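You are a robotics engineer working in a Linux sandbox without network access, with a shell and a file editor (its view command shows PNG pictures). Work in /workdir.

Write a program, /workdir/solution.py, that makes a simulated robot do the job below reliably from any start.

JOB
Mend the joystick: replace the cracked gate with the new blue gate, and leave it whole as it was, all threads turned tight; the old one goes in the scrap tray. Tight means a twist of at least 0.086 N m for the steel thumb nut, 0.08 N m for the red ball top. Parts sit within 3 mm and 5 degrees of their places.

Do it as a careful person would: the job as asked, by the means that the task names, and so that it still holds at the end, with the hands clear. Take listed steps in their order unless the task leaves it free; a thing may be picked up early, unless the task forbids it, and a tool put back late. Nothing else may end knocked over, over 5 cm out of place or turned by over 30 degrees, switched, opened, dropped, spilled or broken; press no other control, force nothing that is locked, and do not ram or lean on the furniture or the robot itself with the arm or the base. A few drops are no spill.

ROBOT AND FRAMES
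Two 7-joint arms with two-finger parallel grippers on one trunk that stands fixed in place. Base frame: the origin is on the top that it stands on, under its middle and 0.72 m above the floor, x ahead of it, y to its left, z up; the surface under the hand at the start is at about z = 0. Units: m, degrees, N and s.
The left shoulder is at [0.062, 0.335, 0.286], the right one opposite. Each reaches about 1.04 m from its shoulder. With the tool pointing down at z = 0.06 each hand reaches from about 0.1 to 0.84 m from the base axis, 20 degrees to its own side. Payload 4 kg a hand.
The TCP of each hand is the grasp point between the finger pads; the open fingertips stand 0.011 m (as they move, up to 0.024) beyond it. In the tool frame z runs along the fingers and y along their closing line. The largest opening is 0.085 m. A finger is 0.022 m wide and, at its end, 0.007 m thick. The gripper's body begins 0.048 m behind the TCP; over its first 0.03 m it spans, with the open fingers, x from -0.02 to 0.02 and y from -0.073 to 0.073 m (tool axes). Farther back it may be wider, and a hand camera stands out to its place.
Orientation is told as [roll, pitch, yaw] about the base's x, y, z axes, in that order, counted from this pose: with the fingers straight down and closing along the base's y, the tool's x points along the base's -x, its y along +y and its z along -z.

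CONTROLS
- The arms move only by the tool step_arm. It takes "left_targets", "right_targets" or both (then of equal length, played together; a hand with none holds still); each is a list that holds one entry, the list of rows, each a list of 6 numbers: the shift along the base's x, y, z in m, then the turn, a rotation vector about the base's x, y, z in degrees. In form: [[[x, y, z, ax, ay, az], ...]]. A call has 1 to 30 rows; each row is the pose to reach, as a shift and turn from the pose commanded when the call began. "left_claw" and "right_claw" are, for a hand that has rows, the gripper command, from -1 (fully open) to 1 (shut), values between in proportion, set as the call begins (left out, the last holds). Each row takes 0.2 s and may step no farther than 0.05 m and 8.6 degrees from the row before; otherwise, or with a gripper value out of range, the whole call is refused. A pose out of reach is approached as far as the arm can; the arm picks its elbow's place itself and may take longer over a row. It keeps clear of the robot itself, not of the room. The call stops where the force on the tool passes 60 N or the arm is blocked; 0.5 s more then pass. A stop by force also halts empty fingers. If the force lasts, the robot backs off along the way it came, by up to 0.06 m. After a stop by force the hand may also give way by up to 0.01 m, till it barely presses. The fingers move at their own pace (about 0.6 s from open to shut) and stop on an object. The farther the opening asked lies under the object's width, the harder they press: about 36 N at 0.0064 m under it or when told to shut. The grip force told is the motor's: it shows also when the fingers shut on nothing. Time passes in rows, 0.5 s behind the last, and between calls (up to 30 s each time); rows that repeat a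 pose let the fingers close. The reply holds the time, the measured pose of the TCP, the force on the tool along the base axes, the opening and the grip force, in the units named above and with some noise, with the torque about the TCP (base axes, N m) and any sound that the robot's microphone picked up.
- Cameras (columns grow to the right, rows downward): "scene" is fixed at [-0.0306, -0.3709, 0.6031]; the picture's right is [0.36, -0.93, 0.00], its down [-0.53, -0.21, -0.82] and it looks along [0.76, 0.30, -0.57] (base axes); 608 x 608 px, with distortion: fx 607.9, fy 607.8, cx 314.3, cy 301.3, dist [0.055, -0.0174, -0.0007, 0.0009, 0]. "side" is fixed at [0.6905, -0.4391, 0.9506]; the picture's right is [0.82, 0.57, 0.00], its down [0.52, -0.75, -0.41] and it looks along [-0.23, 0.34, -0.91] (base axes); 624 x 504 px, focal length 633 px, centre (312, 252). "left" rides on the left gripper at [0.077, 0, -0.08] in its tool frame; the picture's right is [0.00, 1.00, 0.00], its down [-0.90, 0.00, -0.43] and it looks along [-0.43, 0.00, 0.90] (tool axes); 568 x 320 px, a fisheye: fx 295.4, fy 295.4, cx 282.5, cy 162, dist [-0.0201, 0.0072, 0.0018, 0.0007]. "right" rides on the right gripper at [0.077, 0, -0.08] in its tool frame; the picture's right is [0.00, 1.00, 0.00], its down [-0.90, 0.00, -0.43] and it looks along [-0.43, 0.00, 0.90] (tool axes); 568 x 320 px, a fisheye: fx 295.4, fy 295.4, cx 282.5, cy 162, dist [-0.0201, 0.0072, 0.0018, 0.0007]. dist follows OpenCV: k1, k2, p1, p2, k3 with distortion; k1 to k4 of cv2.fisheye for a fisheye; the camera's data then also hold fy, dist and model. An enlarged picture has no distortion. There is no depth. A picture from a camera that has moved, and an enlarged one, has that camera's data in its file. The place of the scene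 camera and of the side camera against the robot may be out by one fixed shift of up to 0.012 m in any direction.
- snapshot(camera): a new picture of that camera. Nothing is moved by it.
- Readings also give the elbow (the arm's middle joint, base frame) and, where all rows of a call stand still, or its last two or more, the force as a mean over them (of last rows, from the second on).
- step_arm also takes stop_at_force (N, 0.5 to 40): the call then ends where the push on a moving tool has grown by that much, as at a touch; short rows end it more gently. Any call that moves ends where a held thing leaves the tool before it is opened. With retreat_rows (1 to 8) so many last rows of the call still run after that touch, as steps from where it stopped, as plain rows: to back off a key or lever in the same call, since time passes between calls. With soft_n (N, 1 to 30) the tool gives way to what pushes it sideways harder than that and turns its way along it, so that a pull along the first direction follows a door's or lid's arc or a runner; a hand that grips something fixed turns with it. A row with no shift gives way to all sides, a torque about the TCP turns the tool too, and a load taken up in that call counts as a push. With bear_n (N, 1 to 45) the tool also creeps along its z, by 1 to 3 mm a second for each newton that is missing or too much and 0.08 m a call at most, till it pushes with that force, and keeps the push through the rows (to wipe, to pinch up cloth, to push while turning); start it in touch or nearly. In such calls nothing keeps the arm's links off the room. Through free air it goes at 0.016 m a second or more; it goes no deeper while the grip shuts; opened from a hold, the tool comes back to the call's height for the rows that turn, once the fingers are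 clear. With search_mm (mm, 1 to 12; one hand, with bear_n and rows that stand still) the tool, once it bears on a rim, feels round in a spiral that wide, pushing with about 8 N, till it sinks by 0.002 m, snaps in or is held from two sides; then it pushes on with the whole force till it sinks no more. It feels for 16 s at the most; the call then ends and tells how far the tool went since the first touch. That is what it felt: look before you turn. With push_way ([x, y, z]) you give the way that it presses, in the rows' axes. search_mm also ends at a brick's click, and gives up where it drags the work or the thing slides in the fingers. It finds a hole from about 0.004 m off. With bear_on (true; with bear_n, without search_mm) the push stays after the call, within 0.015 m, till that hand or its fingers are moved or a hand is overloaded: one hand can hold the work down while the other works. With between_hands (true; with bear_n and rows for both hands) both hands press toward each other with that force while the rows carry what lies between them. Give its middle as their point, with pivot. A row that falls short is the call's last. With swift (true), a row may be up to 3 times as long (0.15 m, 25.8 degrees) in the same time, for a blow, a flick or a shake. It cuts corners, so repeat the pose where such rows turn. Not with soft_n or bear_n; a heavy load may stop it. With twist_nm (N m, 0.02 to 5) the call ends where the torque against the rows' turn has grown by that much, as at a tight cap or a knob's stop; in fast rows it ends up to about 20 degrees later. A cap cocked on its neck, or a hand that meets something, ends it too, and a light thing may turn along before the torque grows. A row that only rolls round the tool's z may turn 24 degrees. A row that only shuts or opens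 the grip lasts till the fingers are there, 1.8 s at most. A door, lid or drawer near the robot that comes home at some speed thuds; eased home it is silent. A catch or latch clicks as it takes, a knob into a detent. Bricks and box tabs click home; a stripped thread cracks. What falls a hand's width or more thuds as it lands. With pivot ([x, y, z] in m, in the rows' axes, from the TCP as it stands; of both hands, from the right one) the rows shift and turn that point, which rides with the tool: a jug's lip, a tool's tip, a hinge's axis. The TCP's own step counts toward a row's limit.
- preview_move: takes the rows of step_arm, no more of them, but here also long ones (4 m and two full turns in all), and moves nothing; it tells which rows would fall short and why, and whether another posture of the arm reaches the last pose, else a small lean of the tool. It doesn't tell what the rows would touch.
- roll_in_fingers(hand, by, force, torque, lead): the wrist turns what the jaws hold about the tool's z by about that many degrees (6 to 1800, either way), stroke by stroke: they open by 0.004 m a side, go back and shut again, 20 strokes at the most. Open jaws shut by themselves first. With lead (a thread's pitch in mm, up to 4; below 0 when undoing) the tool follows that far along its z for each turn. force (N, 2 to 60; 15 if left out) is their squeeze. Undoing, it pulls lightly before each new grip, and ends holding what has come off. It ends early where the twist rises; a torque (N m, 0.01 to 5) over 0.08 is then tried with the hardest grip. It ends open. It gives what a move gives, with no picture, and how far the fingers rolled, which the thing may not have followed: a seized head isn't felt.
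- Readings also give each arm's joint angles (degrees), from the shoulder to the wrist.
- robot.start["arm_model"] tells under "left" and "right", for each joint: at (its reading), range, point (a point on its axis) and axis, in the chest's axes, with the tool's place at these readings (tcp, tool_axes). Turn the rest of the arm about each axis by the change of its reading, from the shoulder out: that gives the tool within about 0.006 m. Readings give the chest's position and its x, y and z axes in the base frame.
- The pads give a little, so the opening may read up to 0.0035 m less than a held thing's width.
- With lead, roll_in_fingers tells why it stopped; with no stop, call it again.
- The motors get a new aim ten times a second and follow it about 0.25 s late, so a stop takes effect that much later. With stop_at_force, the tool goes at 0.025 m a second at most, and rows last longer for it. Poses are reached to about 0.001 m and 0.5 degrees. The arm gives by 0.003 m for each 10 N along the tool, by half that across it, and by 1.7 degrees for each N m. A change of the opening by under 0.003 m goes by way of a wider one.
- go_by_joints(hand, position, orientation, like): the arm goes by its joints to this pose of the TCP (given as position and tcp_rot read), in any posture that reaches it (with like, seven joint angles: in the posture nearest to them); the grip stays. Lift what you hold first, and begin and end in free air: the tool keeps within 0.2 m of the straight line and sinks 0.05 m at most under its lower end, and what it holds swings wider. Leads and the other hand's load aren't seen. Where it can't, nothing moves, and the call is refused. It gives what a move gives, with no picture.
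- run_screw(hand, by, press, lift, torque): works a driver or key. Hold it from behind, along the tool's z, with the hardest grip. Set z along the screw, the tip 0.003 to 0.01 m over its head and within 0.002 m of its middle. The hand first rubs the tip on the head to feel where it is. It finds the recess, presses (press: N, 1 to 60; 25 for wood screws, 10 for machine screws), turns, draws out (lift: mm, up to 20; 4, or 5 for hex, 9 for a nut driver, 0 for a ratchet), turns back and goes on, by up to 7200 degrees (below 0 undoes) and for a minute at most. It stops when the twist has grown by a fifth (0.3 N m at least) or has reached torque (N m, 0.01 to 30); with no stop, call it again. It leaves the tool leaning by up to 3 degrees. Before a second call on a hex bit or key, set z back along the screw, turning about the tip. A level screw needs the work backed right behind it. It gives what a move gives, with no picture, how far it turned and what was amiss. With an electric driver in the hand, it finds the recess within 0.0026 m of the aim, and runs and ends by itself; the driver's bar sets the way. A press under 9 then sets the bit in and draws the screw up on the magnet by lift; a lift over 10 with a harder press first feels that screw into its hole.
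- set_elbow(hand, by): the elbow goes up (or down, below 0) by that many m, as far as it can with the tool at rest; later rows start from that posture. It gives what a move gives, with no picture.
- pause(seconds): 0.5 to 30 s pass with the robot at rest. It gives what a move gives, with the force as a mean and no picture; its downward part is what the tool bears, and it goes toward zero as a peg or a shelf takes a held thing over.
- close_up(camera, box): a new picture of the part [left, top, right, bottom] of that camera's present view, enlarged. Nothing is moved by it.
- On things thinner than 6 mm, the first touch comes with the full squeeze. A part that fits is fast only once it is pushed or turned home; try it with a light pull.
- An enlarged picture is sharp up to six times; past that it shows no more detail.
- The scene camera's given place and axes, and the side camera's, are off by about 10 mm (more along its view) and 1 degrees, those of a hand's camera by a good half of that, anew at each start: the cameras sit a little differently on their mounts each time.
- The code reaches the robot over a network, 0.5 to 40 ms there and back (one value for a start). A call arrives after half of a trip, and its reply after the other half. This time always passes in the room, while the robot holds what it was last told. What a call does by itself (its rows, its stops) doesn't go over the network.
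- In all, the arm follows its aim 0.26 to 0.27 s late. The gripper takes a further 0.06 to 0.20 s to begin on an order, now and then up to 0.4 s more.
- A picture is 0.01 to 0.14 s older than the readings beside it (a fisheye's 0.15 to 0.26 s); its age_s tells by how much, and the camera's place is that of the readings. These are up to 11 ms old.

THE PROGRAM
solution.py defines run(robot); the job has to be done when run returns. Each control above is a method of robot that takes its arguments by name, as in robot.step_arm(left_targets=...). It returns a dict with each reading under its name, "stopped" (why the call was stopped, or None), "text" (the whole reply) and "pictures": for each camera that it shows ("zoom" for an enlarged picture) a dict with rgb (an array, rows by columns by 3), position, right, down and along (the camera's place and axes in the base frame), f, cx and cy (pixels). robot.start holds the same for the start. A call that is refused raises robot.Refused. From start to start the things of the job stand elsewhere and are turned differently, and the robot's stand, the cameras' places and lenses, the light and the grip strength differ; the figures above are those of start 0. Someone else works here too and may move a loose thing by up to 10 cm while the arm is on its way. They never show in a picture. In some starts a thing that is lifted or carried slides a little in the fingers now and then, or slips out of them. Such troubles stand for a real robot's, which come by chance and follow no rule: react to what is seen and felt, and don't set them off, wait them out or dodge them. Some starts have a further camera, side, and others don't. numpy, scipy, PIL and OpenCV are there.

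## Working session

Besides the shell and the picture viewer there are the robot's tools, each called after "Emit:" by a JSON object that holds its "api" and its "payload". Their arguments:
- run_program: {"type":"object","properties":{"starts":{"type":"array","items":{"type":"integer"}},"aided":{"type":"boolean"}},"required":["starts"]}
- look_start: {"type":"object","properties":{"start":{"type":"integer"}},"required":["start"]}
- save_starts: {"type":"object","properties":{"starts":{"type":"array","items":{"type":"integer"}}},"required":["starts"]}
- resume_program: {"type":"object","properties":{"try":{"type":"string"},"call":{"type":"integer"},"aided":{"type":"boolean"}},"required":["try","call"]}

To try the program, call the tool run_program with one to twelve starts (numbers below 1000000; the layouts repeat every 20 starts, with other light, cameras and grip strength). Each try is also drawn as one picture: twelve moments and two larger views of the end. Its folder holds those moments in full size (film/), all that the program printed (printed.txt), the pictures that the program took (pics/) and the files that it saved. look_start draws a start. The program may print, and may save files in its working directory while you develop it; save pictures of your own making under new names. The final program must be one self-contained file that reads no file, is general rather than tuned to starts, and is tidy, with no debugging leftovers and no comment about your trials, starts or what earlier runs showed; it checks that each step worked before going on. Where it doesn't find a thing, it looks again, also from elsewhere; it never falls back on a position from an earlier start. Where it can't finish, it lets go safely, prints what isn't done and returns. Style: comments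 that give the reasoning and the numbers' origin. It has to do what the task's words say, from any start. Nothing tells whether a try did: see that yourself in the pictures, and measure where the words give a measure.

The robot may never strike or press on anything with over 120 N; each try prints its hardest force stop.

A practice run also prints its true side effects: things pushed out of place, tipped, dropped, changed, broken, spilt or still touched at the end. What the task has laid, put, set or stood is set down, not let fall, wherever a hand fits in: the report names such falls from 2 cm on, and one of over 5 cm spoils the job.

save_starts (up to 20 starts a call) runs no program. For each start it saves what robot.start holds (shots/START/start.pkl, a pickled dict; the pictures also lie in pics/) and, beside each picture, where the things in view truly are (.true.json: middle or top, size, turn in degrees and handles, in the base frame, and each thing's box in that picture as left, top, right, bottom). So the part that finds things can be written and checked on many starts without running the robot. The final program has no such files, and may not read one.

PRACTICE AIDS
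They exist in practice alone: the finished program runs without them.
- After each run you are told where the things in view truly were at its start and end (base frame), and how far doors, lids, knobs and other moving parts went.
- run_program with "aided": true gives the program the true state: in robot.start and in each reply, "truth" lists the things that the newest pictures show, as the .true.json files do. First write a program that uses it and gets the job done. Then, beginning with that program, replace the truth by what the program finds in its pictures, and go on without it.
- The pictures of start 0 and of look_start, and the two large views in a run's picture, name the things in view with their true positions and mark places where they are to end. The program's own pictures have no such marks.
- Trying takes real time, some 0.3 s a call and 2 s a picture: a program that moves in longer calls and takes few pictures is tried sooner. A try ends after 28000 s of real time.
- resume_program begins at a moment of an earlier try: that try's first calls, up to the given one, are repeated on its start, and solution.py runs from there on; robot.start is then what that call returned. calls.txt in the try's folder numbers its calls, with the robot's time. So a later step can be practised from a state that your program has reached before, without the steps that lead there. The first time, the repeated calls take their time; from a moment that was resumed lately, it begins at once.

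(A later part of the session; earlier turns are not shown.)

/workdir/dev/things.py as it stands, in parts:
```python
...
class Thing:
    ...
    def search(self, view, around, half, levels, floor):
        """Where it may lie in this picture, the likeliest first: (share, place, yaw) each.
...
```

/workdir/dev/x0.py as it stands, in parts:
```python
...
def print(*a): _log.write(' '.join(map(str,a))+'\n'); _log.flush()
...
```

```bash
cd /workdir; ls runs/014_start100 | head -30; for s in 100 102 109 114; do echo "#### $s"; grep -E "^(==|!!|CAL|SPOT|PUT|SWIVEL|UNSCREWED|SETTLED|TIGHT|HOME|GRASP)" runs/014_start$s/log.txt | cut -c1-170; done | head -150
```

```text
calls.txt
film
film.png
log.txt
p001_surveys_.pkl
p001_surveys_.png
p002_calibrate_.pkl
p002_calibrate_.png
p003_calibrate_.pkl
p003_calibrate_.png
p004_calibrate_.pkl
p004_calibrate_.png
p005_calibrate_.pkl
p005_calibrate_.png
p006_calibrate_.pkl
p006_calibrate_.png
p007_calibrate_.pkl
p007_calibrate_.png
p008_surveys_.pkl
p008_surveys_.png
p009_check_case_.pkl
p009_check_case_.png
p010_check_case_.pkl
p010_check_case_.png
p011_measure_grasp_dust.pkl
p011_measure_grasp_dust.png
p012_check_case_.pkl
p012_check_case_.png
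p013_check_case_.pkl
p013_check_case_.png
#### 100
CAL [ 0.59466021 -0.15977163  1.26386084] [-0.00290978 -0.00040161  0.00476857  0.01265418 -0.00029903  0.00901916] 0.17729597345899606 [9, 9, 9, 7, 8, 8, 8]
== take ball top
UNSCREWED 6.22
SPOT gate cover 20.5 [-0.055 -0.105] 90.0
SPOT ball top 20.7 [-0.17 -0.07] 0.0
PUT ball top [ 491.6 -288.3    7.3]
== take dust sleeve
GRASP dust sleeve True [ -1.12   0.   -32.9    0.     0.  ] [ 0.7   0.51 -0.   -0.01  0.  ] 0.68
SPOT gate cover 20.3 [-0.055 -0.105] 90.0
SPOT dust sleeve 21.0 [ 0.05 -0.08] 0.0
PUT dust sleeve [ 711.3 -280.5    7. ]
== take first thumb nut
UNSCREWED 6.22
SPOT gate cover 20.2 [-0.055 -0.105] 90.0
SPOT first thumb nut 20.1 [-0.24 -0.07] 0.0
PUT first thumb nut [ 422.5 -294.8    7.4]
== take second thumb nut
UNSCREWED 6.22
SPOT gate cover 20.2 [-0.055 -0.105] 90.0
SPOT second thumb nut 20.0 [-0.225 -0.12 ] 0.0
PUT second thumb nut [ 441.1 -343.8    7.5]
== take gate cover
GRASP gate cover True [ -0.24   0.   -20.8    0.     0.  ] [-0.6   0.68  0.06  0.33  0.13] 0.93
SPOT gate cover 20.0 [-0.055 -0.105] 90.0
PUT gate cover [ 609.1 -314.1    7.4]
== take cracked gate
GRASP cracked gate True [  0.27   0.   -21.7    0.     0.  ] [-0.29  0.37  0.07  0.63  0.81] 0.76
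PUT cracked gate [ 428.2 -184.5   11.7]
!! TROUBLE cracked gate the scrap tray was not found
== take cracked gate
GRASP cracked gate True [ -0.28   0.   -23.14   0.     0.  ] [-0.75  0.74 -0.09 -1.3  -0.26] 0.81
PUT cracked gate [ 429.1 -183.7   14. ]
== take blue gate
SWIVEL 80.92029801567367 -122.95793496589468 -45.0 30
GRASP blue gate True [ 11.47   0.   -22.61  31.     0.  ] [-0.67  0.55 -0.23 -0.17 -0.58] 0.71
== fit blue gate
GRASP blue gate False [ 10.8    0.55 -22.84  30.83  -0.58] [-0.11  0.06  0.34 -0.26  0.1 ] 0.74
SETTLED 2 [0.28 0.07 0.98]
== take gate cover
GRASP gate cover True [  0.91   0.   -21.09   0.     0.  ] [0.74 0.07 0.03 0.2  0.02] 1.0
== fit gate cover
GRASP gate cover False [ 1.650e+00  7.000e-02 -2.107e+01  2.000e-01  2.000e-02] [-0.27  0.42  0.02 -0.04  0.09] 0.98
SETTLED 15 [-0.15 -0.07  0.26]
== take second thumb nut
GRASP second thumb nut True [  0.16   0.   -26.8    0.     0.  ] [-0.32  0.32  0.    0.   -0.  ] 0.97
== fit second thumb nut
GRASP second thumb nut False [ -0.16   0.32 -26.8    0.    -0.  ] [0.   0.19 0.34 0.   0.  ] 1.0
SETTLED 0 [ 0.08 -0.19  0.54]
TIGHT second thumb nut 5.95 [np.float64(0.10375000000000001)]
GRASP second thumb nut False [  0.     0.   -27.46   0.    -0.  ] [-0.03  0.03 -0.03  0.14  0.  ] 0.89
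HOME second thumb nut [ 594.1 -120.    52.7]
== take first thumb nut
GRASP first thumb nut True [ -0.96   0.   -27.4    0.     0.  ] [-0.14  0.39  0.    0.06 -0.  ] 0.98
== fit first thumb nut
GRASP first thumb nut False [ -1.1    0.39 -27.4    0.06  -0.  ] [-0.05 -0.05  0.27  0.24 -0.  ] 1.0
SETTLED 0 [ 0.15  0.3  -0.02]
TIGHT first thumb nut 5.96 [np.float64(0.09875)]
TIGHT first thumb nut 5.96 [np.float64(0.09875), np.float64(0.10125)]
GRASP first thumb nut False [  0.     0.   -27.77   0.3   -0.  ] [ 0.08  0.4   0.6  -0.37  0.  ] 0.86
HOME first thumb nut [ 597.  -199.9   53.4]
== take dust sleeve
GRASP dust sleeve True [ -0.67   0.   -35.4    0.     0.  ] [0.06 0.5  0.01 0.02 0.  ] 0.85
== fit dust sleeve
GRASP dust sleeve False [-6.100e-01  5.000e-01 -3.539e+01  2.000e-02  0.000e+00] [-0.27 -0.34  0.18 -0.07  0.  ] 0.76
SETTLED 5 [-0.27 -0.14  1.68]
== take ball top
GRASP ball top True [  0.85   0.   -28.31   0.     0.  ] [-0.2   0.18 -0.04 -0.    0.  ] 0.94
== fit ball top
GRASP ball top False [  0.65   0.18 -28.35  -0.     0.  ] [-0.11  0.17 -0.4   0.26  0.  ] 0.92
SETTLED 5 [-0.21  0.15  1.95]
TIGHT ball top 5.96 [np.float64(0.40125)]
GRASP ball top False [  0.     0.   -28.96   0.26   0.  ] [ 0.33  0.46  1.01 -0.76  0.  ] 0.65
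HOME ball top [ 596.5 -158.8   84. ]
#### 102
CAL [ 0.60953026 -0.19104573 -1.90065799] [ 0.00627158 -0.00563044  0.01034564  0.00054948  0.00452527  0.00316759] 0.24342833742628045 [9, 9, 9, 8, 8, 7, 8]
== take ball top
UNSCREWED 6.22
SPOT gate cover 17.9 [-0.23  -0.105] 90.0
SPOT ball top 19.3 [-0.115 -0.11 ] 0.0
PUT ball top [ 584.5 -312.9    7.7]
== take dust sleeve
GRASP dust sleeve True [  0.91   0.   -35.6    0.     0.  ] [-0.1  -0.07  0.    0.12  0.  ] 0.69
SPOT gate cover 17.8 [-0.23  -0.105] 90.0
SPOT dust sleeve 19.0 [-0.045 -0.115] 0.0
PUT dust sleeve [ 656.5 -315.3    7.1]
== take first thumb nut
UNSCREWED 6.22
!! TROUBLE first thumb nut it slipped out of the fingers
== take first thumb nut
UNSCREWED 2.67
SPOT gate cover 17.9 [-0.23  -0.105] 90.0
SPOT first thumb nut 20.0 [ 0.025 -0.12 ] 0.0
PUT first thumb nut [ 725.3 -319.4    4.4]
== take second thumb nut
UNSCREWED 6.22
SPOT gate cover 18.2 [-0.23  -0.105] 90.0
SPOT second thumb nut 15.0 [-0.06   0.125] 180.0
PUT second thumb nut [634.8 -76.4   7.6]
== take gate cover
GRASP gate cover True [  0.74   0.   -19.9    0.     0.  ] [0.03 0.14 0.05 0.12 0.1 ] 0.88
SPOT gate cover 18.1 [-0.23  -0.105] 90.0
PUT gate cover [ 469.4 -308.5    6.8]
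== take cracked gate
GRASP cracked gate True [  1.15   0.   -23.2    0.     0.  ] [-0.13 -0.05  0.03  0.44  0.28] 0.81
PUT cracked gate [ 472.2 -164.4   11.3]
== take blue gate
SWIVEL 78.41300949404763 -126.82345316283099 -45.0 43
GRASP blue gate True [ 12.46   0.   -20.82  42.     0.  ] [ 0.37 -0.11  0.    0.1  -0.43] 0.62
== fit blue gate
GRASP blue gate False [ 12.84  -0.11 -20.82  42.1   -0.43] [ 0.57  0.44 -1.92 -0.68  0.07] 0.69
SETTLED 15 [0.19 0.28 0.17]
== take gate cover
GRASP gate cover True [  1.42   0.   -21.8    0.     0.  ] [ 0.53  0.2   0.02  0.04 -0.15] 1.0
== fit gate cover
GRASP gate cover False [  1.95   0.2  -21.78   0.04  -0.15] [-0.24 -0.05  0.02 -0.01  0.04] 0.95
SETTLED 5 [0.27 0.01 2.35]
== take second thumb nut
GRASP second thumb nut True [ -1.08   0.   -27.1    0.     0.  ] [-0.38  0.16  0.   -0.04  0.  ] 1.0
== fit second thumb nut
GRASP second thumb nut False [ -1.46   0.16 -27.1   -0.04   0.  ] [ 0.03 -0.19  0.51 -0.24 -0.  ] 0.96
SETTLED 4 [-0.23 -0.12 -0.29]
TIGHT second thumb nut 5.94 [np.float64(0.12375)]
GRASP second thumb nut False [  0.     0.   -26.65  -0.28   0.  ] [ 0.07  0.06  0.4  -0.28  0.  ] 0.91
HOME second thumb nut [ 611.6 -151.8   53.7]
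== take first thumb nut
GRASP first thumb nut True [  0.38   0.   -28.     0.     0.  ] [-0.02  0.34  0.    0.02 -0.  ] 0.92
== fit first thumb nut
GRASP first thumb nut False [ 3.6e-01  3.4e-01 -2.8e+01  2.0e-02 -0.0e+00] [-0.03 -0.38  0.06  0.17 -0.  ] 0.99
SETTLED 3 [-0.13  0.28  2.16]
TIGHT first thumb nut 5.95 [np.float64(0.10250000000000001)]
GRASP first thumb nut False [  0.     0.   -27.26   0.19  -0.  ] [ 0.1   0.05  1.03 -0.77  0.  ] 0.93
HOME first thumb nut [ 608.3 -231.9   53.8]
== take dust sleeve
GRASP dust sleeve True [ -0.67   0.   -35.4    0.     0.  ] [0.22 0.25 0.   0.02 0.  ] 0.82
== fit dust sleeve
GRASP dust sleeve False [-4.50e-01  2.50e-01 -3.54e+01  2.00e-02  0.00e+00] [-0.07 -0.41  0.13  0.01 -0.  ] 0.83
SETTLED 2 [-0.31  0.17 -0.27]
== take ball top
GRASP ball top True [ -0.42   0.   -28.61   0.     0.  ] [ 0.19  0.12 -0.01 -0.   -0.  ] 0.98
== fit ball top
GRASP ball top False [ -0.23   0.12 -28.62  -0.    -0.  ] [-0.1  -0.14 -0.21  0.22  0.  ] 0.94
SETTLED 0 [-0.09 -0.04  0.07]
TIGHT ball top 5.96 [np.float64(0.22125)]
GRASP ball top False [  0.     0.   -28.46   0.22  -0.  ] [ 0.22  0.14  0.66 -0.48  0.  ] 0.85
HOME ball top [ 610.1 -191.3   83.6]
#### 109
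CAL [ 0.58376266 -0.16875922 -0.51991568] [ 0.00200819  0.00423601 -0.00286902 -0.00656272  0.00363474  0.00134428] 0.24385706740351054 [9, 9, 9, 8, 8, 7, 8]
== take ball top
UNSCREWED 6.22
```

View /workdir/runs/014_start100/film.png

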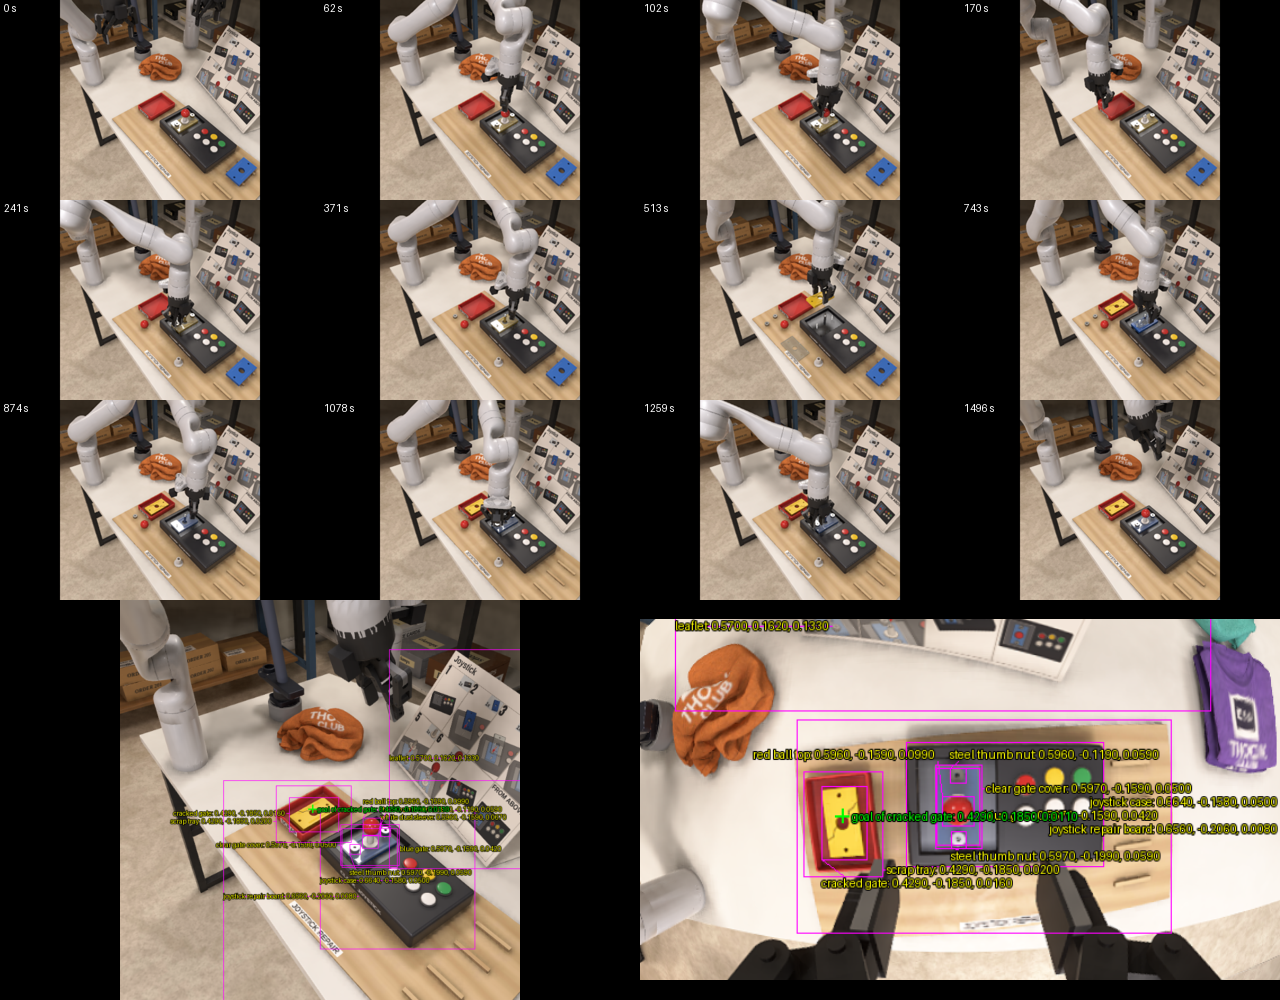

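```bash
cd /workdir; L=runs/014_start100/log.txt; a=$(grep -n "== fit second" $L | cut -d: -f1); b=$(grep -n "== take first" $L | tail -1| cut -d: -f1); sed -n "${a},${b}p" $L | sed -E 's/\{[^}]*\}//; s/-> \[([^]]*)\]/[\1]/' | cut -c1-210 | grep -v "true \(red\|clear\|white\|blue\|crack\|scrap\|joys\|leaf\)"
```

```text
== fit second thumb nut
  t=775.8 7x[153.3, 192.3, 0.0]/1   [596.5, -152.0, 154.7] [0.3, 0.0, -88.8] F=[0.2, -0.6, 0.1] Tz=0.01 o=19.1 g=31.5 j7=60.3 
        true steel thumb nut2 [0.596, -0.152, 0.134] 21.0 1
  pic p051_check_case_second
CASE [ 595.66 -159.98    1.28] 6 0.13
  pic p052_measure_grasp_second
GRASP second thumb nut False [ -0.16   0.32 -26.8    0.    -0.  ] [0.   0.19 0.34 0.   0.  ] 1.0
  t=778.9 1x[-1.6, 32.2, 0.4]/0   [595.1, -120.1, 154.2] [0.1, -0.1, -88.9] F=[1.0, -0.1, -0.2] Tz=-0.04 o=19.1 g=32.1 j7=57.5 
        true steel thumb nut2 [0.595, -0.12, 0.133] 21.0 1
  t=781.8 12x[0.0, 0.0, -58.5]   [594.3, -120.3, 97.0] [0.1, -0.1, -88.8] F=[-0.3, -0.5, -0.8] Tz=0.0 o=19.1 g=31.7 j7=56.3 
        true steel thumb nut2 [0.594, -0.12, 0.076] 21.0 1
SETTLED 0 [ 0.08 -0.19  0.54]
  t=785.3 15x[0.0, 0.0, 0.0]   [594.3, -120.2, 84.5] [0.1, 0.0, -88.8] F=[-0.14, -0.24, 1.13] Tz=-0.04 o=19.1 g=31.8 j7=56.0 
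        true steel thumb nut2 [0.594, -0.12, 0.064] 20.0 0
CREEP 58.0
  t=792.0 10x[0.0, 0.0, 0.0]/230   [594.6, -119.9, 84.0] [-0.1, -0.3, 41.4] F=[1.4, 1.3, 3.0] Tz=0.02 o=19.1 g=31.6 j7=-138.1 
        true steel thumb nut2 [0.594, -0.12, 0.063] 150.0 0
  t=793.4 7x[0.0, 0.0, 6.0]   [594.6, -119.9, 84.1] [-0.1, -0.3, 41.5] F=[0.8, 0.6, -0.1] Tz=0.03 o=19.1 g=31.4 j7=-138.1 stopped in row 5 FORCE
  t=794.9 3x[0.5, 0.2, 0.1] w29.0  [594.6, -119.9, 84.0] [-0.1, -0.3, 41.5] F=[-0.19, -0.03, 0.1] Tz=-0.01 o=29.0 g=0.0 j7=-138.1 
  t=800.4 14x[0.0, 0.0, 0.0]/320   [594.5, -120.4, 83.9] [0.2, -0.1, 1.5] F=[-0.3, 0.4, 0.1] Tz=0.02 o=29.0 g=0.1 j7=120.5 
  t=801.3 1x[0.0, 0.0, 0.0] w0.0  [594.4, -120.0, 83.9] [0.2, -0.1, 1.5] F=[-0.17, 0.83, 0.05] Tz=0.02 o=19.1 g=31.9 j7=120.5 
        true steel thumb nut2 [0.594, -0.12, 0.063] 148.0 0
  t=807.2 14x[0.0, 0.0, 0.0]/320   [594.3, -120.1, 83.2] [0.1, -0.2, 41.1] F=[1.7, -0.8, -2.8] Tz=0.03 o=19.1 g=31.8 j7=-125.5 
        true steel thumb nut2 [0.594, -0.12, 0.063] -174.0 0
  t=809.3 3x[0.2, -0.1, -0.5] w29.0  [594.6, -119.7, 83.1] [0.1, -0.2, 41.1] F=[0.16, 0.0, -0.02] Tz=-0.03 o=29.1 g=0.0 j7=-125.6 
  t=814.4 14x[0.0, 0.0, 0.0]/320   [595.1, -120.1, 83.8] [0.3, -0.1, 1.2] F=[-0.8, -0.8, -0.3] Tz=0.02 o=29.1 g=0.1 j7=122.1 
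  t=815.3 1x[0.0, 0.0, 0.0] w0.0  [594.5, -119.8, 84.1] [-0.1, 0.2, 1.2] F=[-0.25, -0.89, 0.55] Tz=-0.02 o=18.9 g=31.9 j7=122.2 
        true steel thumb nut2 [0.594, -0.12, 0.063] -175.0 0
  t=821.1 14x[0.0, 0.0, 0.0]/320   [594.5, -120.0, 83.3] [0.2, -0.3, 41.3] F=[0.0, -0.1, -1.3] Tz=-0.01 o=18.9 g=31.8 j7=-122.3 
        true steel thumb nut2 [0.594, -0.12, 0.062] -137.0 0
  t=823.2 3x[0.1, -0.1, -0.5] w29.0  [594.7, -119.8, 82.8] [0.1, 0.2, 41.3] F=[0.11, 0.24, -0.08] Tz=0.01 o=29.5 g=0.1 j7=-122.9 
  t=828.6 14x[0.0, 0.0, 0.0]/320   [595.1, -121.0, 83.5] [0.1, -0.1, 1.4] F=[0.4, -0.6, 0.5] Tz=-0.01 o=29.5 g=0.1 j7=126.9 
  t=829.7 1x[0.0, 0.0, 0.0] w0.0  [594.7, -120.1, 83.5] [0.3, -0.1, 1.4] F=[0.17, 1.45, -0.03] Tz=0.0 o=19.3 g=31.6 j7=126.9 
        true steel thumb nut2 [0.594, -0.12, 0.062] -141.0 0
  t=834.8 14x[0.0, 0.0, 0.0]/320   [595.0, -119.8, 82.9] [0.2, -0.1, 40.9] F=[-1.7, 0.3, -0.5] Tz=-0.01 o=19.3 g=31.7 j7=-122.5 
        true steel thumb nut2 [0.595, -0.12, 0.061] -102.0 0
  t=836.1 3x[0.0, -0.1, -0.7] w29.0  [594.9, -119.8, 82.8] [-0.2, -0.2, 41.4] F=[-0.03, 0.0, 0.18] Tz=0.01 o=29.3 g=0.0 j7=-122.1 
  t=841.3 14x[0.0, 0.0, 0.0]/320   [595.0, -120.2, 82.0] [0.1, -0.1, 1.1] F=[-0.1, 0.8, -0.2] Tz=0.01 o=29.3 g=0.1 j7=123.1 
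  t=842.2 1x[0.0, 0.0, 0.0] w0.0  [595.0, -119.7, 82.0] [0.2, -0.1, 1.1] F=[0.0, 0.86, 0.04] Tz=0.02 o=19.0 g=31.4 j7=123.1 
        true steel thumb nut2 [0.594, -0.12, 0.061] -104.0 0
  t=848.1 14x[0.0, 0.0, 0.0]/320   [594.6, -119.6, 81.6] [0.2, -0.1, 41.3] F=[2.6, 1.2, 0.6] Tz=0.02 o=19.0 g=31.5 j7=-123.5 
        true steel thumb nut2 [0.594, -0.12, 0.06] -66.0 0
  t=850.2 3x[-0.0, -0.0, -0.9] w29.0  [594.7, -120.0, 80.9] [0.2, -0.1, 41.3] F=[0.18, 0.33, -0.12] Tz=0.0 o=29.2 g=0.0 j7=-123.4 
  t=855.3 14x[0.0, 0.0, 0.0]/320   [595.9, -120.7, 82.2] [0.1, -0.2, 1.2] F=[-0.4, -1.4, 0.4] Tz=-0.03 o=29.2 g=0.1 j7=123.9 
  t=856.2 1x[0.0, 0.0, 0.0] w0.0  [595.2, -120.0, 82.4] [0.1, -0.2, 1.2] F=[0.3, 0.24, 0.05] Tz=-0.01 o=19.2 g=31.6 j7=123.8 
        true steel thumb nut2 [0.594, -0.12, 0.06] -68.0 0
  t=861.5 14x[0.0, 0.0, 0.0]/320   [594.7, -119.5, 81.6] [0.1, -0.2, 41.3] F=[1.3, 2.8, 0.4] Tz=0.01 o=19.2 g=31.6 j7=-127.7 
        true steel thumb nut2 [0.594, -0.12, 0.06] -30.0 0
  t=862.8 3x[0.0, 0.0, -0.6] w29.0  [594.2, -120.1, 80.5] [0.1, -0.3, 41.1] F=[0.28, 0.04, 0.28] Tz=0.02 o=29.5 g=0.2 j7=-127.7 
  t=868.0 14x[0.0, 0.0, 0.0]/320   [594.3, -120.7, 81.3] [0.0, -0.4, 1.6] F=[0.2, 0.1, 0.0] Tz=-0.02 o=29.5 g=0.1 j7=125.8 
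  t=869.0 1x[0.0, 0.0, 0.0] w0.0  [593.9, -120.0, 80.8] [0.0, -0.3, 1.1] F=[0.21, 0.91, -0.09] Tz=0.03 o=19.2 g=31.9 j7=125.3 
        true steel thumb nut2 [0.594, -0.12, 0.06] -33.0 0
  t=874.3 14x[0.0, 0.0, 0.0]/320   [594.2, -120.3, 80.3] [0.2, -0.4, 50.2] F=[0.0, -0.3, 0.9] Tz=-0.01 o=19.2 g=31.8 j7=-118.0 stopped in row 14 (right hand): the torque grew by the amount asked; the commanded 
        true steel thumb nut2 [0.594, -0.12, 0.059] 15.0 0
  t=875.8 3x[0.6, 0.3, -0.3] w29.0  [594.7, -119.4, 80.1] [0.2, -0.4, 50.7] F=[-0.2, 0.08, -0.12] Tz=-0.01 o=29.2 g=0.0 j7=-117.6 
  t=880.9 14x[0.0, 0.0, 0.0]/311   [595.1, -120.7, 80.7] [0.7, -0.1, 1.8] F=[0.3, 0.0, 0.4] Tz=0.0 o=29.2 g=0.1 j7=123.0 
  t=881.8 1x[0.0, 0.0, 0.0] w0.0  [595.1, -120.2, 80.5] [0.8, -0.1, 1.8] F=[0.17, 0.97, -0.26] Tz=0.0 o=20.0 g=31.8 j7=123.1 
  t=885.0 9x[0.0, 0.0, 0.0]/200   [593.8, -120.1, 80.2] [-0.3, -0.3, 161.7] F=[-1.5, -0.6, 0.5] Tz=0.06 o=18.9 g=31.7 j7=-12.2 
        true steel thumb nut2 [0.594, -0.12, 0.059] -18.0 0
  t=885.8 1x[0.0, 0.0, 0.0]/3   [594.0, -120.2, 80.2] [-0.3, -0.2, 159.3] F=[0.6, -0.9, 0.6] Tz=0.24 o=19.2 g=31.6 j7=-14.5 
        true steel thumb nut2 [0.594, -0.12, 0.059] -19.0 0
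TWIST -201.6 0.055
  t=894.5 1x[0.0, 0.0, 0.0]/3   [594.2, -120.2, 80.2] [-0.2, -0.3, 156.2] F=[-1.7, -2.7, 1.5] Tz=0.25 o=19.2 g=31.9 j7=-17.4 
TWIST -204.6 0.104
TIGHT second thumb nut 5.95 [np.float64(0.10375000000000001)]
  pic p053_measure_grasp_second
GRASP second thumb nut False [  0.     0.   -27.46   0.    -0.  ] [-0.03  0.03 -0.03  0.14  0.  ] 0.89
HOME second thumb nut [ 594.1 -120.    52.7]
  t=904.7 1x[0.0, 0.0, 0.0] w28.2  [594.3, -119.9, 80.2] [-0.5, -0.2, 155.9] F=[-0.12, -0.34, 0.45] Tz=0.02 o=28.6 g=0.0 j7=-17.4 
        true steel thumb nut2 [0.595, -0.12, 0.059] -20.0 0
== take first thumb nut
```

```bash
cd /workdir; for s in 100 102 109; do L=runs/014_start$s/log.txt; echo "### $s"; python3 - $L <<'E'
import sys,re
on=False;out=[];ang={}
for l in open(sys.argv[1]):
    if l.startswith('== fit'): print(l.strip()); 
    m=re.search(r'true (steel thumb nut\d|red ball top\d) \[(.*)\] (\S+)',l)
    if m and on: out.append('<%s>'%m.group(3))
    m=re.search(r'\]/(\d+) .*Tz=(\S+) o=(\S+)',l)
    if m and (m.group(1) in('200',) or 'torque grew' in l): on=True
    if m and on: out.append('%s:%s(%s)'%m.groups())
    if l.startswith('TWIST'): out.append('T='+l.split()[2])
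    if l.startswith('HOME'): print(' '.join(out)); out=[]; on=False
E
done | cut -c1-2500
```

```text
### 100
== fit blue gate
== fit gate cover
== fit second thumb nut
320:-0.01(19.2) <15.0> 311:0.0(29.2) 200:0.06(18.9) <-18.0> 3:0.24(19.2) <-19.0> T=0.055 3:0.25(19.2) T=0.104
== fit first thumb nut
320:-0.05(19.1) <11.0> 307:0.01(29.4) 200:0.19(19.5) <-19.0> 3:0.1(19.5) T=0.074 3:0.19(20.4) T=0.055 3:0.16(20.4) <-20.0> T=0.03 3:0.11(20.4) T=0.022 3:0.09(20.4) T=-0.001 3:0.06(20.4) <-2.0> 3:0.01(19.5) 3:0.02(19.5) 3:0.12(18.9) T=-0.031 3:0.08(18.9) T=0.066 3:0.26(18.9) T=0.08 3:0.29(19.5) T=0.092 3:0.2(19.5) <-21.0> T=0.091 3:0.21(19.5) <-22.0> T=0.078 3:0.11(20.0) T=0.079 3:0.13(20.0) <-23.0> T=0.041 3:0.13(20.0) <-20.0> T=0.005 3:0.08(20.0) T=-0.004 3:0.02(19.8) 3:0.02(19.8) <-23.0> 3:-0.03(19.8) 3:0.08(19.2) T=-0.036 3:0.07(19.2) <-22.0> 3:0.2(19.2) T=0.078 3:0.28(19.8) <-23.0> <-2.0> T=0.075 3:0.22(19.8) <-24.0> T=0.099 3:0.14(19.8) T=0.089 3:0.22(20.1) <-25.0> T=0.071 3:0.19(20.1) T=0.024 3:0.1(20.1) T=-0.026 3:0.1(20.1) T=-0.015 3:0.06(19.9) 296:0.01(28.9) 320:-0.14(20.1) 1:-0.02(28.7) 200:0.08(19.5) 3:0.26(19.5) T=0.101
== fit dust sleeve
== fit ball top
160:-0.1(34.6) <12.0> 312:-0.01(43.8) 1:0.11(33.7) <11.0> 1:0.13(33.7) <10.0> 1:0.08(33.7) <9.0> 1:0.14(33.7) <8.0> 1:0.09(33.7) 1:0.11(33.7) <7.0> 1:0.14(33.7) <5.0> 1:0.12(33.7) 1:0.15(33.7) <3.0> 1:0.12(33.7) 1:0.13(33.7) <2.0> 1:0.13(33.7) <1.0> 1:0.12(33.7) <0.0> 1:0.1(33.7) <-1.0> 1:0.18(33.7) <-2.0> T=0.082 1:0.38(33.7) <-20.0> T=0.401
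### 102
== fit blue gate
== fit gate cover
== fit second thumb nut
320:0.01(19.1) <16.0> 307:0.01(29.1) 200:-0.08(19.3) <-26.0> 3:0.04(19.3) 3:0.18(19.3) T=0.09 3:0.28(19.3) T=0.098 3:0.3(19.4) <-27.0> T=0.081 3:0.24(19.4) <-28.0> T=0.124
== fit first thumb nut
320:-0.04(19.0) <10.0> 305:0.01(29.3) 200:0.18(19.2) <-26.0> 3:0.18(19.6) T=0.09 3:0.22(19.6) <-27.0> T=0.088 3:0.17(19.6) <-28.0> T=0.08 3:0.21(19.8) T=0.036 3:0.2(19.8) <-29.0> T=0.062 3:0.14(19.8) T=-0.011 3:0.17(19.8) T=0.004 3:0.09(19.7) T=-0.051 3:0.05(19.7) <-28.0> 3:-0.03(19.3) 3:0.12(19.3) T=-0.009 3:0.14(19.3) T=0.055 3:0.27(19.3) T=0.103
== fit dust sleeve
== fit ball top
160:-0.11(34.7) <6.0> 311:-0.03(44.1) 1:0.07(33.8) 1:0.06(33.8) <5.0> 1:0.12(33.8) <4.0> 1:0.1(33.8) <3.0> 1:0.13(33.8) <2.0> 1:0.1(33.8) <1.0> 1:0.12(33.8) <0.0> 1:0.12(33.8) <-1.0> 1:0.14(33.8) <-2.0> 1:0.12(33.8) <-3.0> 1:0.16(33.8) <-4.0> T=0.035 1:0.17(33.8) T=-0.025 1:0.07(33.6) <-5.0> 1:0.16(33.6) T=-0.01 1:0.11(33.6) <-6.0> 1:0.17(33.6) <-7.0> T=0.001 1:0.13(33.6) <-8.0> 1:0.24(33.6) T=0.221
### 109
== fit blue gate
== fit gate cover
== fit second thumb nut
320:-0.07(19.2) <10.0> 316:-0.01(29.2) 200:-0.01(18.8) <-19.0> 3:0.2(19.2) T=0.056 3:0.14(19.7) <-20.0> T=0.068 3:0.19(19.5) T=0.04 3:0.19(19.5) <-21.0> T=0.052 3:0.16(20.2) T=0.058 3:0.13(20.2) <-22.0> T=0.049 3:0.09(20.2) T=0.006 3:0.1(20.2) T=-0.009 3:0.1(20.2) T=-0.031 3:0.07(19.8) 3:0.04(19.8) 3:-0.06(19.2) 3:0.11(19.2) T=0.028 3:0.21(19.0) T=0.084 3:0.2(19.7) T=0.081 3:0.22(19.6) <-23.0> T=0.058 3:0.16(19.6) <-24.0> T=0.065 3:0.16(20.1) T=0.05 3:0.09(20.1) T=0.031 3:0.12(20.1) T=0.038 3:0.1(20.1) T=-0.001 3:0.07(20.1) 3:0.03(19.4) 3:-0.04(19.4) 3:0.03(19.1) 3:0.16(19.1) T=0.04 3:0.23(19.1) T=0.073 3:0.2(19.4) <-25.0> T=0.075 3:0.19(19.4) T=0.056 3:0.16(19.4) <-26.0> T=0.075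 3:0.15(19.9) T=0.04 3:0.12(19.9) T=0.021 296:0.03(29.0) 320:-0.07(19.9) 0:0.03(29.3) 200:-0.01(19.8) <-27.0> 3:0.0(19.1) 3:0.08(19.1) T=0.001 3:0.15(19.1) <-26.0> T=0.035 3:0.23(19.1) <-27.0> T=0.08 3:0.25(19.7) T=0.078 3:0.19(19.7) <-28.0> T=0.065 3:0.16(19.8) T=0.116
== fit first thumb nut
320:-0.03(19.3) <5.0> 313:0.0(29.5) 200:0.26(19.5) <-21.0> 3:0.1(19.5) T=0.081 3:0.18(19.5) T=0.053 3:0.14(20.0) <-22.0> T=0.042 3:0.14(20.0) <-7.0> T=0.016 3:0.07(20.0) <-22.0> <-28.0> 3:-0.01(20.0) 3:0.09(19.6) T=-0.022 3:0.03(19.6) 3:-0.08(19.0) 3:0.05(19.0) 3:0.17(19.0) T=0.042 3:0.17(19.0) T=0.08 3:0.21(19.7) <-23.0> T=0.059 3:0.15(19.7) <-24.0> T=0.064 3:0.19(19.7) <-28.0> T=0.039 3:0.13(19.9) <-25.0> T=0.021 3:0.11(19.9) T=0.04 3:0.11(19.9) T=-0.016 3:0.1(19.9) T=-0.015 3:-0.01(19.4) 3:0.04(19.4) 3:-0.06(19.1) 3:0.09(19.1) T=0.026 3:0.2(19.1) T=0.051 3:0.2(19.1) <-25.0> T=0.096 3:0.16(19.5) <-26.0> T=0.082 3:0.22(19.5) T=0.06 3:0.16(20.0) T=0.071 3:0.12(20.0) <-27.0> T=0.029 3:0.13(20.0) T=0.005 3:0.11(20.0) T=-0.009 3:0.07(20.0) 296:0.0(28.7) 320:-0.01(19.7) 26:0.01(29.0) 200:-0.04(19.2) 3:0.13(19.2) T=0.052 3:0.25(19.2) <-28.0> T=0.109
== fit dust sleeve
== fit ball top
160:-0.12(34.1) <3.0> 313:-0.01(43.5) 1:0.04(34.6) <2.0> 1:0.07(34.6) 1:0.14(34.6) <1.0> 1:0.07(34.6) <0.0> 1:0.14(34.6) <-1.0> 1:0.16(34.6) <-2.0> T=-0.012 1:0.1(34.6) <-3.0> 1:0.14(34.6) <-4.0> 1:0.14(34.6) 1:0.2(34.6) <-5.0> T=-0.015 1:0.14(34.6) <-6.0> 1:0.16(34.6) <-7.0> T=-0.011 1:0.15(34.6) 1:0.18(34.6) <-8.0> T=0.085 1:0.14(34.6) <-9.0> 1:0.14(34.6) <-10.0> 1:0.2(34.6) T=0.154 1:0.22(34.2) T=0.064 1:0.22(34.2) T=0.128 1:0.28(34.2) T=0.191 1:0.36(33.6) T=0.261
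```

```bash
cd /workdir; ls runs/013_start62 | grep -v "^p0" ; grep -n "^==" runs/013_start62/log.txt | head -40; grep -c . runs/013_start62/log.txt; sed -n 1,240p dev/e3.py | grep -n -i -A25 "def tight" | head -80
```

```text
calls.txt
film
film.png
log.txt
pics
printed.txt
solution.py
68:== thread ball
173:== unscrew ball
271:== thread nut0
406:== thread nut1
548:== unscrew nut0
647:== capture nut0
648:== pick nut0
823:== capture sleeve
824:== pick sleeve
1015:== capture ball
1016:== pick ball
1126
```

```bash
cd /workdir; for s in 62 66; do sed -n '/== thread nut0/,/== unscrew nut0/p' runs/013_start$s/log.txt | python3 -c "
import sys,re
out=[]
for l in sys.stdin:
    if l.startswith('=='): print(' '.join(out)); out=[]; print(l.strip()); continue
    m=re.search(r'true (steel thumb nut\d) \[(.*)\] (\S+)',l)
    if m: out.append('<%s>'%m.group(3)); continue
    m=re.search(r'\]/(\d+) .*Tz=(\S+) o=(\S+)',l)
    if m: out.append('%s:%s(%s)'%m.groups()); continue
    if not l.startswith('  '): out.append('['+l.strip()[:90]+']')
" | cut -c1-3000; done; grep -n "def mean_t" -A12 dev/e3.py; grep -n "thread nut" -B3 -A28 dev/e3.py | head -80
```

```text
== thread nut0
3:0.03(30.3) [CASE [ 609.78 -190.82   -2.01] 6 0.17] 78:0.03(30.3) 0:0.01(30.3) [GRIP nut0 0.02 [  0.6   0.  -26.1]] [TQ yaw -170.0 z 79.0 0.000 F [ 0.34 -1.39  0.22]] 2:0.02(20.0) <0.0> [TQ yaw -168.0 z 79.0 -0.010 F [0.14 0.15 0.22]] 2:-0.02(20.0) <2.0> [TQ yaw -165.9 z 79.1 -0.003 F [0.17 0.52 0.09]] 2:-0.01(20.0) <4.0> [TQ yaw -163.9 z 79.1 -0.020 F [ 1.96 -1.64 -0.2 ]] 2:-0.05(20.0) <6.0> [TQ yaw -161.9 z 79.1 -0.022 F [ 2.11 -1.77  0.03]] 100:0.02(19.6) <107.0> [TQ yaw -61.7 z 79.3 -0.013 F [-1.84  1.69 -0.02]] <-23.0> [t: 426.2] [left_position: [0.3599, 0.2983, 0.4182]] [left_tcp_rot: [0.0, 0.0, 0.0]]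 [left_force: [0.9, -0.5, 0.6]] [left_mean force: [-0.1, -0.06, 0.08]] [left_ft_torque: [0.0, 0.03, 0.01]] [left_opening: 0.0851] [left_finger_force: 0.0] [left_joint angles: [0.0, -1.5, -5.6, 87.6, -0.1, 93.9, 174.5]] [left_elbow: [0.0462, 0.3343, 0.7049]] [right_position: [0.6081, -0.231, 0.0793]] [right_tcp_rot: [0.3, 0.4, -140.3]] [right_force: [0.0, 0.4, -1.0]] [right_mean force: [-0.02, -0.03, 0.06]] [right_ft_torque: [0.01, -0.03, 0.0]] [right_opening: 0.0295] [right_finger_force: 0.1] [right_joint angles: [-7.3, 51.0, -32.9, 79.9, 30.2, 57.5, 7.7]] [right_elbow: [0.3797, -0.3771, 0.5534]] [chest position: [-0.0001, -0.0001, 0.2858]] [chest axes: [[1.0, 0.0, 0.0], [0.0, 1.0, 0.0], [0.0, 0.0, 1.0]]] [fingers rolled: 119.0] [strokes: 3] [stopped: the twist at the wrist rose to the torque asked for] 30:0.04(29.5) [TQ yaw -169.6 z 78.9 0.038 F [-0.16  0.33  0.47]] 2:-0.09(19.1) [TQ yaw -168.0 z 78.9 0.005 F [0.24 0.21 0.37]] 2:-0.07(18.9) <-22.0> [TQ yaw -166.0 z 78.9 -0.007 F [-0.2   0.06  0.28]] 2:-0.07(18.9) <-20.0> [TQ yaw -163.9 z 78.9 -0.005 F [-0.11  0.27  0.3 ]] 2:-0.09(18.9) <-18.0> [TQ yaw -161.9 z 78.9 0.025 F [ 0.   -0.03 -0.01]] 2:-0.1(18.9) <-16.0> [TQ yaw -159.7 z 78.9 -0.033 F [0.17 0.   0.09]] 2:-0.03(18.9) <-14.0> [TQ yaw -157.8 z 78.9 -0.010 F [ 0.16 -0.19  0.05]] 90:0.03(18.9) <76.0> 90:-0.03(18.9) <-3.0> [MADE 79.1] [TQ yaw -147.1 z 79.0 -0.008 F [-0.01  0.02  0.13]] 4:0.05(18.9) <-7.0> [TQ yaw -150.9 z 79.0 0.033 F [-0.36 -0.29  0.11]] 4:0.02(18.9) <-11.0> [TQ yaw -154.9 z 79.0 0.025 F [-0.13  0.34 -0.53]] 4:0.04(18.9) <-15.0> [TQ yaw -158.9 z 79.0 0.020 F [-1.32  2.16 -0.07]] 4:0.09(18.9) <-18.0> [TQ yaw -162.8 z 79.0 0.028 F [-1.77  2.18  0.13]] 4:0.09(18.9) <-23.0> [TQ yaw -167.1 z 79.0 0.022 F [ 0.27 -0.18  0.09]] 4:0.18(19.1) <-26.0> [TQ yaw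 -171.1 z 79.1 0.035 F [ 3.06  0.07 -0.05]] 4:0.14(19.1) <-29.0> [TQ yaw -174.9 z 79.1 0.007 F [-0.06 -0.19 -0.06]] 4:0.06(19.1) <-33.0> [TQ yaw -179.1 z 79.0 0.072 F [-0.48 -0.09  3.01]] 10:0.26(19.1) <-40.0> [TQ yaw -188.9 z 78.9 0.115 F [ 0.23 -0.27  0.26]] 10:0.15(19.9) <-41.0> [TQ yaw -199.2 z 78.8 0.070 F [ 0.44 -2.66  0.35]] 10:0.09(19.9) <-42.0> [TQ yaw -209.1 z 78.8 -0.020 F [-0.74 -0.33  2.96]] 10:0.04(19.1) [TQ yaw -219.2 z 78.6 -0.018 F [-0.15 -0.21  2.91]] 10:0.27(19.7) [TQ yaw -229.0 z 78.4 0.055 F [0.18 0.18 0.29]] 10:0.13(19.9) <-43.0> [TQ yaw -239.2 z 78.4 0.01
== thread nut1
87:-0.05(29.0) 80:0.0(29.0) [CASE [ 609.45 -190.96   -2.02] 6 0.2] 78:0.03(29.0) 0:-0.02(29.0) [GRIP nut1 0.0201 [  0.6   0.  -26.8]] [TQ yaw -170.0 z 79.8 -0.002 F [-0.08  0.93 -0.03]] 2:-0.01(20.1) <0.0> [TQ yaw -168.0 z 79.8 0.018 F [ 0.05 -0.2   0.11]] 2:-0.05(20.1) <2.0> [TQ yaw -165.9 z 79.8 0.003 F [ 2.19  1.72 -0.22]] 2:-0.03(20.1) <4.0> [TQ yaw -164.2 z 79.8 0.010 F [0.08 0.04 0.03]] 2:0.01(20.1) <6.0> [TQ yaw -162.2 z 79.8 -0.015 F [-2.58 -1.56  0.82]] 100:-0.02(19.7) <107.0> [TQ yaw -61.9 z 80.0 0.007 F [-1.95  1.37 -0.04]] 90:-0.03(19.7) <20.0> 90:-0.01(19.3) <-9.0> [MADE 3 0.07 125.39999999999995] [TQ yaw -187.4 z 79.9 -0.020 F [ 0.48  0.02 -0.09]] 100:0.04(19.3) <91.0> 90:0.02(19.1) <2.0> 90:-0.07(18.8) <-20.0> [MADE 3 0.12 112.50000000000009] [TQ yaw -199.8 z 80.0 0.009 F [ 0.23 -0.03  0.06]] 100:0.0(18.8) <81.0> <80.0> 180:-0.01(18.5) <-11.0> [MADE 8 0.07 91.49999999999994] [TQ yaw -191.3 z 78.9 -0.013 F [ 0.02 -0.01  0.03]] 100:-0.03(18.5) <89.0> 180:-0.05(18.6) <-14.0> [MADE 23 0.07 102.00000000000006] [TQ yaw -193.3 z 78.8 -0.005 F [ 0.2   0.25 -0.04]] 100:0.02(18.6) <87.0> 90:-0.01(18.7) <-3.0> 90:-0.04(18.7) <-10.0> [MADE 97.09999999999994] [TQ yaw -190.4 z 78.3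 0.002 F [-0.06 -0.14  0.28]] 4:0.04(18.7) <-14.0> [TQ yaw -194.4 z 78.3 0.007 F [-0.16 -0.2  -0.06]] 4:0.11(18.7) <-18.0> [TQ yaw -198.3 z 78.3 0.028 F [ 0.04  0.04 -0.29]] 4:0.14(18.7) <-22.0> [TQ yaw -202.5 z 78.3 0.008 F [ 2.03 -1.67  0.01]] 4:0.13(19.2) <-25.0> [TQ yaw -206.3 z 78.3 0.035 F [-1.98 -1.97  0.03]] 4:0.16(19.2) <-28.0> [TQ yaw -210.3 z 78.3 0.035 F [-0.02 -0.19  0.23]] 4:0.23(19.2) <-32.0> [TQ yaw -214.2 z 78.3 0.043 F [-0.23  0.03  0.37]] 4:0.18(19.2) <-35.0> [TQ yaw -218.3 z 78.3 0.080 F [-2.41 -1.66  0.96]] 4:0.24(19.2) <-38.0> [TQ yaw -222.3 z 78.3 0.105 F [-2.67 -1.5  -0.31]] 10:0.14(19.6) <-42.0> [TQ yaw -232.3 z 78.4 0.090 F [-0.86  2.47 -3.36]] 10:0.13(20.3) [TQ yaw -242.3 z 78.7 -0.025 F [-2.42 -2.03 -2.96]] 10:0.0(19.2) [TQ yaw -252.3 z 78.9 -0.098 F [ 0.59  0.57 -0.39]] 10:0.1(19.2) [TQ yaw -262.4 z 79.0 0.102 F [ 1.08 -2.46  2.87]] 10:0.17(19.8) <-43.0> [TQ yaw -272.3 z 79.0 0.058 F [-1.33  2.7   0.32]] 10:0.09(19.8) <-44.0> [TQ yaw -282.7 z 78.8 -0.010 F [-3.56  1.38  3.16]] 10:0.05(19.2) [TQ yaw -292.7 z 78.6 -0.022 F [-3.5  -0.03  1.9 ]] 10:0.24(19.7) <-43.0> [TQ yaw -302.0 z 78.3 0.140 F [-2.86  0.56  0.7 ]]
== unscrew nut0

== thread nut0
2:0.0(30.3) [CASE [ 586.53 -160.      1.83] 6 0.22] 82:-0.02(30.3) 0:0.03(30.3) [GRIP nut0 0.0195 [ -0.8   0.  -26.7]] [TQ yaw -169.8 z 79.7 -0.027 F [ 0.1   1.23 -0.05]] 2:0.0(19.5) <4.0> [TQ yaw -167.7 z 79.7 -0.033 F [0.13 0.28 0.37]] 2:-0.03(19.5) <7.0> [TQ yaw -165.7 z 79.7 -0.010 F [-2.91  0.3   0.75]] 2:-0.01(19.5) <9.0> [TQ yaw -163.6 z 79.7 -0.018 F [-2.99  0.64  0.87]] 2:0.01(19.5) <12.0> [TQ yaw -161.6 z 79.8 -0.007 F [-2.92  0.14  0.63]] 100:-0.02(19.1) <116.0> [TQ yaw -61.8 z 79.9 -0.018 F [-0.1  -0.53  0.  ]] 90:0.01(19.1) <27.0> 90:-0.05(19.1) <-6.0> [MADE 3 0.07 123.4] [TQ yaw -185.4 z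 79.6 -0.019 F [0.43 0.19 0.1 ]] 100:-0.01(19.1) <94.0> 90:0.02(18.8) <5.0> 90:-0.05(18.8) <-15.0> [MADE 3 0.12 109.70000000000002] [TQ yaw -195.0 z 79.6 0.009 F [-0.02  0.01  0.  ]] 100:-0.02(18.8) <85.0> 180:-0.05(18.7) <-2.0> [MADE 8 0.07 86.70000000000002] [TQ yaw -181.8 z 79.6 -0.007 F [ 0.14 -0.04  0.06]] 100:-0.01(18.7) <98.0> 180:-0.04(18.9) <-3.0> [MADE 23 0.07 101.29999999999995] [TQ yaw -182.9 z 79.4 -0.005 F [-0.19  0.5  -0.1 ]] 100:-0.02(18.9) <97.0> 90:-0.03(18.8) <7.0> 90:-0.01(18.8) <5.0> [MADE 91.70000000000002] [TQ yaw -174.7 z 79.2 -0.023 F [0.03 0.34 0.04]] 4:0.02(18.8) <2.0> [TQ yaw -178.7 z 79.2 -0.018 F [-0.18 -0.02  0.33]] 4:0.01(18.8) <-3.0> [TQ yaw -182.8 z 79.2 0.013 F [ 0.03 -0.1   0.04]] 4:0.0(18.8) <-6.0> [TQ yaw -186.7 z 79.2 0.000 F [ 0.34 -0.02 -0.09]] 4:0.1(18.8) <-10.0> [TQ yaw -190.9 z 79.2 0.018 F [-0.12 -0.13  0.23]] 4:0.08(19.0) <-14.0> [TQ yaw -194.8 z 79.2 0.040 F [0.15 0.41 0.16]] 4:0.1(19.0) <-18.0> [TQ yaw -198.8 z 79.2 0.040 F [0.25 0.14 0.08]]
== thread nut1
111:0.02(29.2) [CASE [ 586.53 -159.88    1.89] 6 0.2] 82:-0.02(29.2) 0:0.0(29.2) [GRIP nut1 0.0196 [  0.6   0.  -28.1]] [TQ yaw -170.0 z 81.1 -0.017 F [ 0.14 -0.06  0.51]] 2:-0.02(19.6) <4.0> [TQ yaw -168.0 z 81.1 -0.020 F [-0.01  0.06  0.23]] 2:-0.01(19.6) <6.0> [TQ yaw -166.1 z 81.1 -0.030 F [-0.1 -0.2  0.2]] 2:0.01(19.6) <8.0> [TQ yaw -164.1 z 81.1 -0.015 F [-0.03  0.4   0.08]] 2:-0.03(19.6) <10.0> [TQ yaw -162.1 z 81.1 0.003 F [-0.84  0.12  2.84]] 100:-0.03(19.5) <114.0> [TQ yaw -62.1 z 81.1 -0.020 F [-0.89 -0.99  3.06]] <-21.0> [t: 612.6] [left_position: [0.3599, 0.2996, 0.421]] [left_tcp_rot: [0.0, 0.0, 0.0]] [left_force: [-0.4, 0.3, -0.1]] [left_mean force: [0.21, -0.02, 0.06]] [left_ft_torque: [0.0, -0.02, 0.0]] [left_opening: 0.0852] [left_finger_force: 0.1] [left_joint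 angles: [-3.5, -1.5, -8.7, 87.0, -0.2, 94.4, 174.8]] [left_elbow: [0.0476, 0.334, 0.7046]] [right_position: [0.586, -0.1195, 0.0808]] [right_tcp_rot: [0.1, -0.3, -139.5]] [right_force: [0.2, 0.1, 0.3]] [right_mean force: [0.13, -0.09, 0.11]] [right_ft_torque: [0.01, 0.0, 0.02]] [right_opening: 0.0293] [right_finger_force: 0.0] [right_joint angles: [5.5, 52.0, -31.8, 76.5, 28.9, 59.8, -1.5]] [right_elbow: [0.3864, -0.3049, 0.5496]] [chest position: [-0.0, -0.0001, 0.2859]] [chest axes: [[1.0, 0.0, 0.0], [0.0, 1.0, 0.0], [0.0, 0.0, 1.0]]] [fingers rolled: 123.0] [strokes: 3] [stopped: the twist at the wrist rose to the torque asked for] 31:0.02(29.3) [TQ yaw -169.9 z 80.0 0.073 F [ 0.25 -0.26  0.13]] 2:0.05(19.2) <-22.0> [TQ yaw -168.1 z 80.0 0.055 F [ 0.11 -0.34 -3.91]] 2:-0.12(18.8) [TQ yaw -166.1 z 80.2 0.010 F [ 0.43 -0.09 -3.28]] 2:-0.11(18.8) <-21.0> [TQ yaw -164.1 z 80.2 -0.002 F [ 0.26  0.02 -3.45]] 2:-0.12(18.8) <-19.0> [TQ yaw -162.1 z 80.3 -0.007 F [ 0.52  0.15 -3.51]] 2:-0.1(19.3) <-17.0> [TQ yaw -160.1 z 80.3 -0.020 F [-0.36 -2.37 -3.06]] 2:-0.1(19.3) <-15.0> [TQ yaw -158.1 z 80.3 -0.010 F [-0.36 -2.36 -3.05]] 90:0.01(19.3) <76.0> 90:-0.03(19.0) <3.0> [MADE 73.0] [TQ yaw -140.9 z 80.9 -0.010 F [ 0.03 -0.06  0.25]] 4:0.07(19.0) <-1.0> [TQ yaw -144.5 z 80.9 0.033 F [-0.55 -0.2   2.8 ]] 4:0.06(19.0) <-4.0> [TQ yaw -148.5 z 80.9 0.010 F [-0.79 -0.42  2.76]] 4:0.01(19.0) <-8.0> [TQ yaw -152.5 z 80.9 0.035 F [-0.82 -0.04  2.53]] 4:0.1(19.0) <-12.0> [TQ yaw -156.7 z 80.9 0.050 F [-0.59 -0.72  2.79]] 4:0.12(19.0) <-16.0> [TQ yaw -160.5 z 80.9 0.048 F [-0.54 -0.19  2.76]] 4:0.14(19.0) <-20.0> [TQ yaw -164.7 z 80.8 0.048 F [-0.38 -0.25  3.14]] 4:0.16(19.0) <-23.0> [TQ yaw -168.7 z 80.8 0.055 F [ 0.3  -0.12 -0.03]] 4:0.23(19.0) <-26.0> [TQ yaw -172.6 z 80.7 0.055 F [-0.2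  -0.52  3.17]] 10:0.29(19.0) <-34.0> [TQ yaw -182.5 z 80.7 0.098 F [ 0.   -0.25  0.27]] 10:0.1(19.8) <-35.0> [TQ yaw -192.8 z 80.6 0.030 F [0.01 0.13 0.04]] 10:0.06(19.8) [TQ yaw -202.7 z 80.5 -0.055 F [-0.36  0.05  0.41]] 10:0.05(19.3) [TQ yaw -212.7 z 80.0 -0.013 F [2.39 1.97 1.79]] 10:0.23(19.5) [TQ yaw -222.7 z 79.8 0.090 F [0.52 2.53 2.44]] 10:0.12(20.0) <-36.0> [TQ yaw -232.6 z 79.7 0.053 F [ 0.01 -
== unscrew nut0
```

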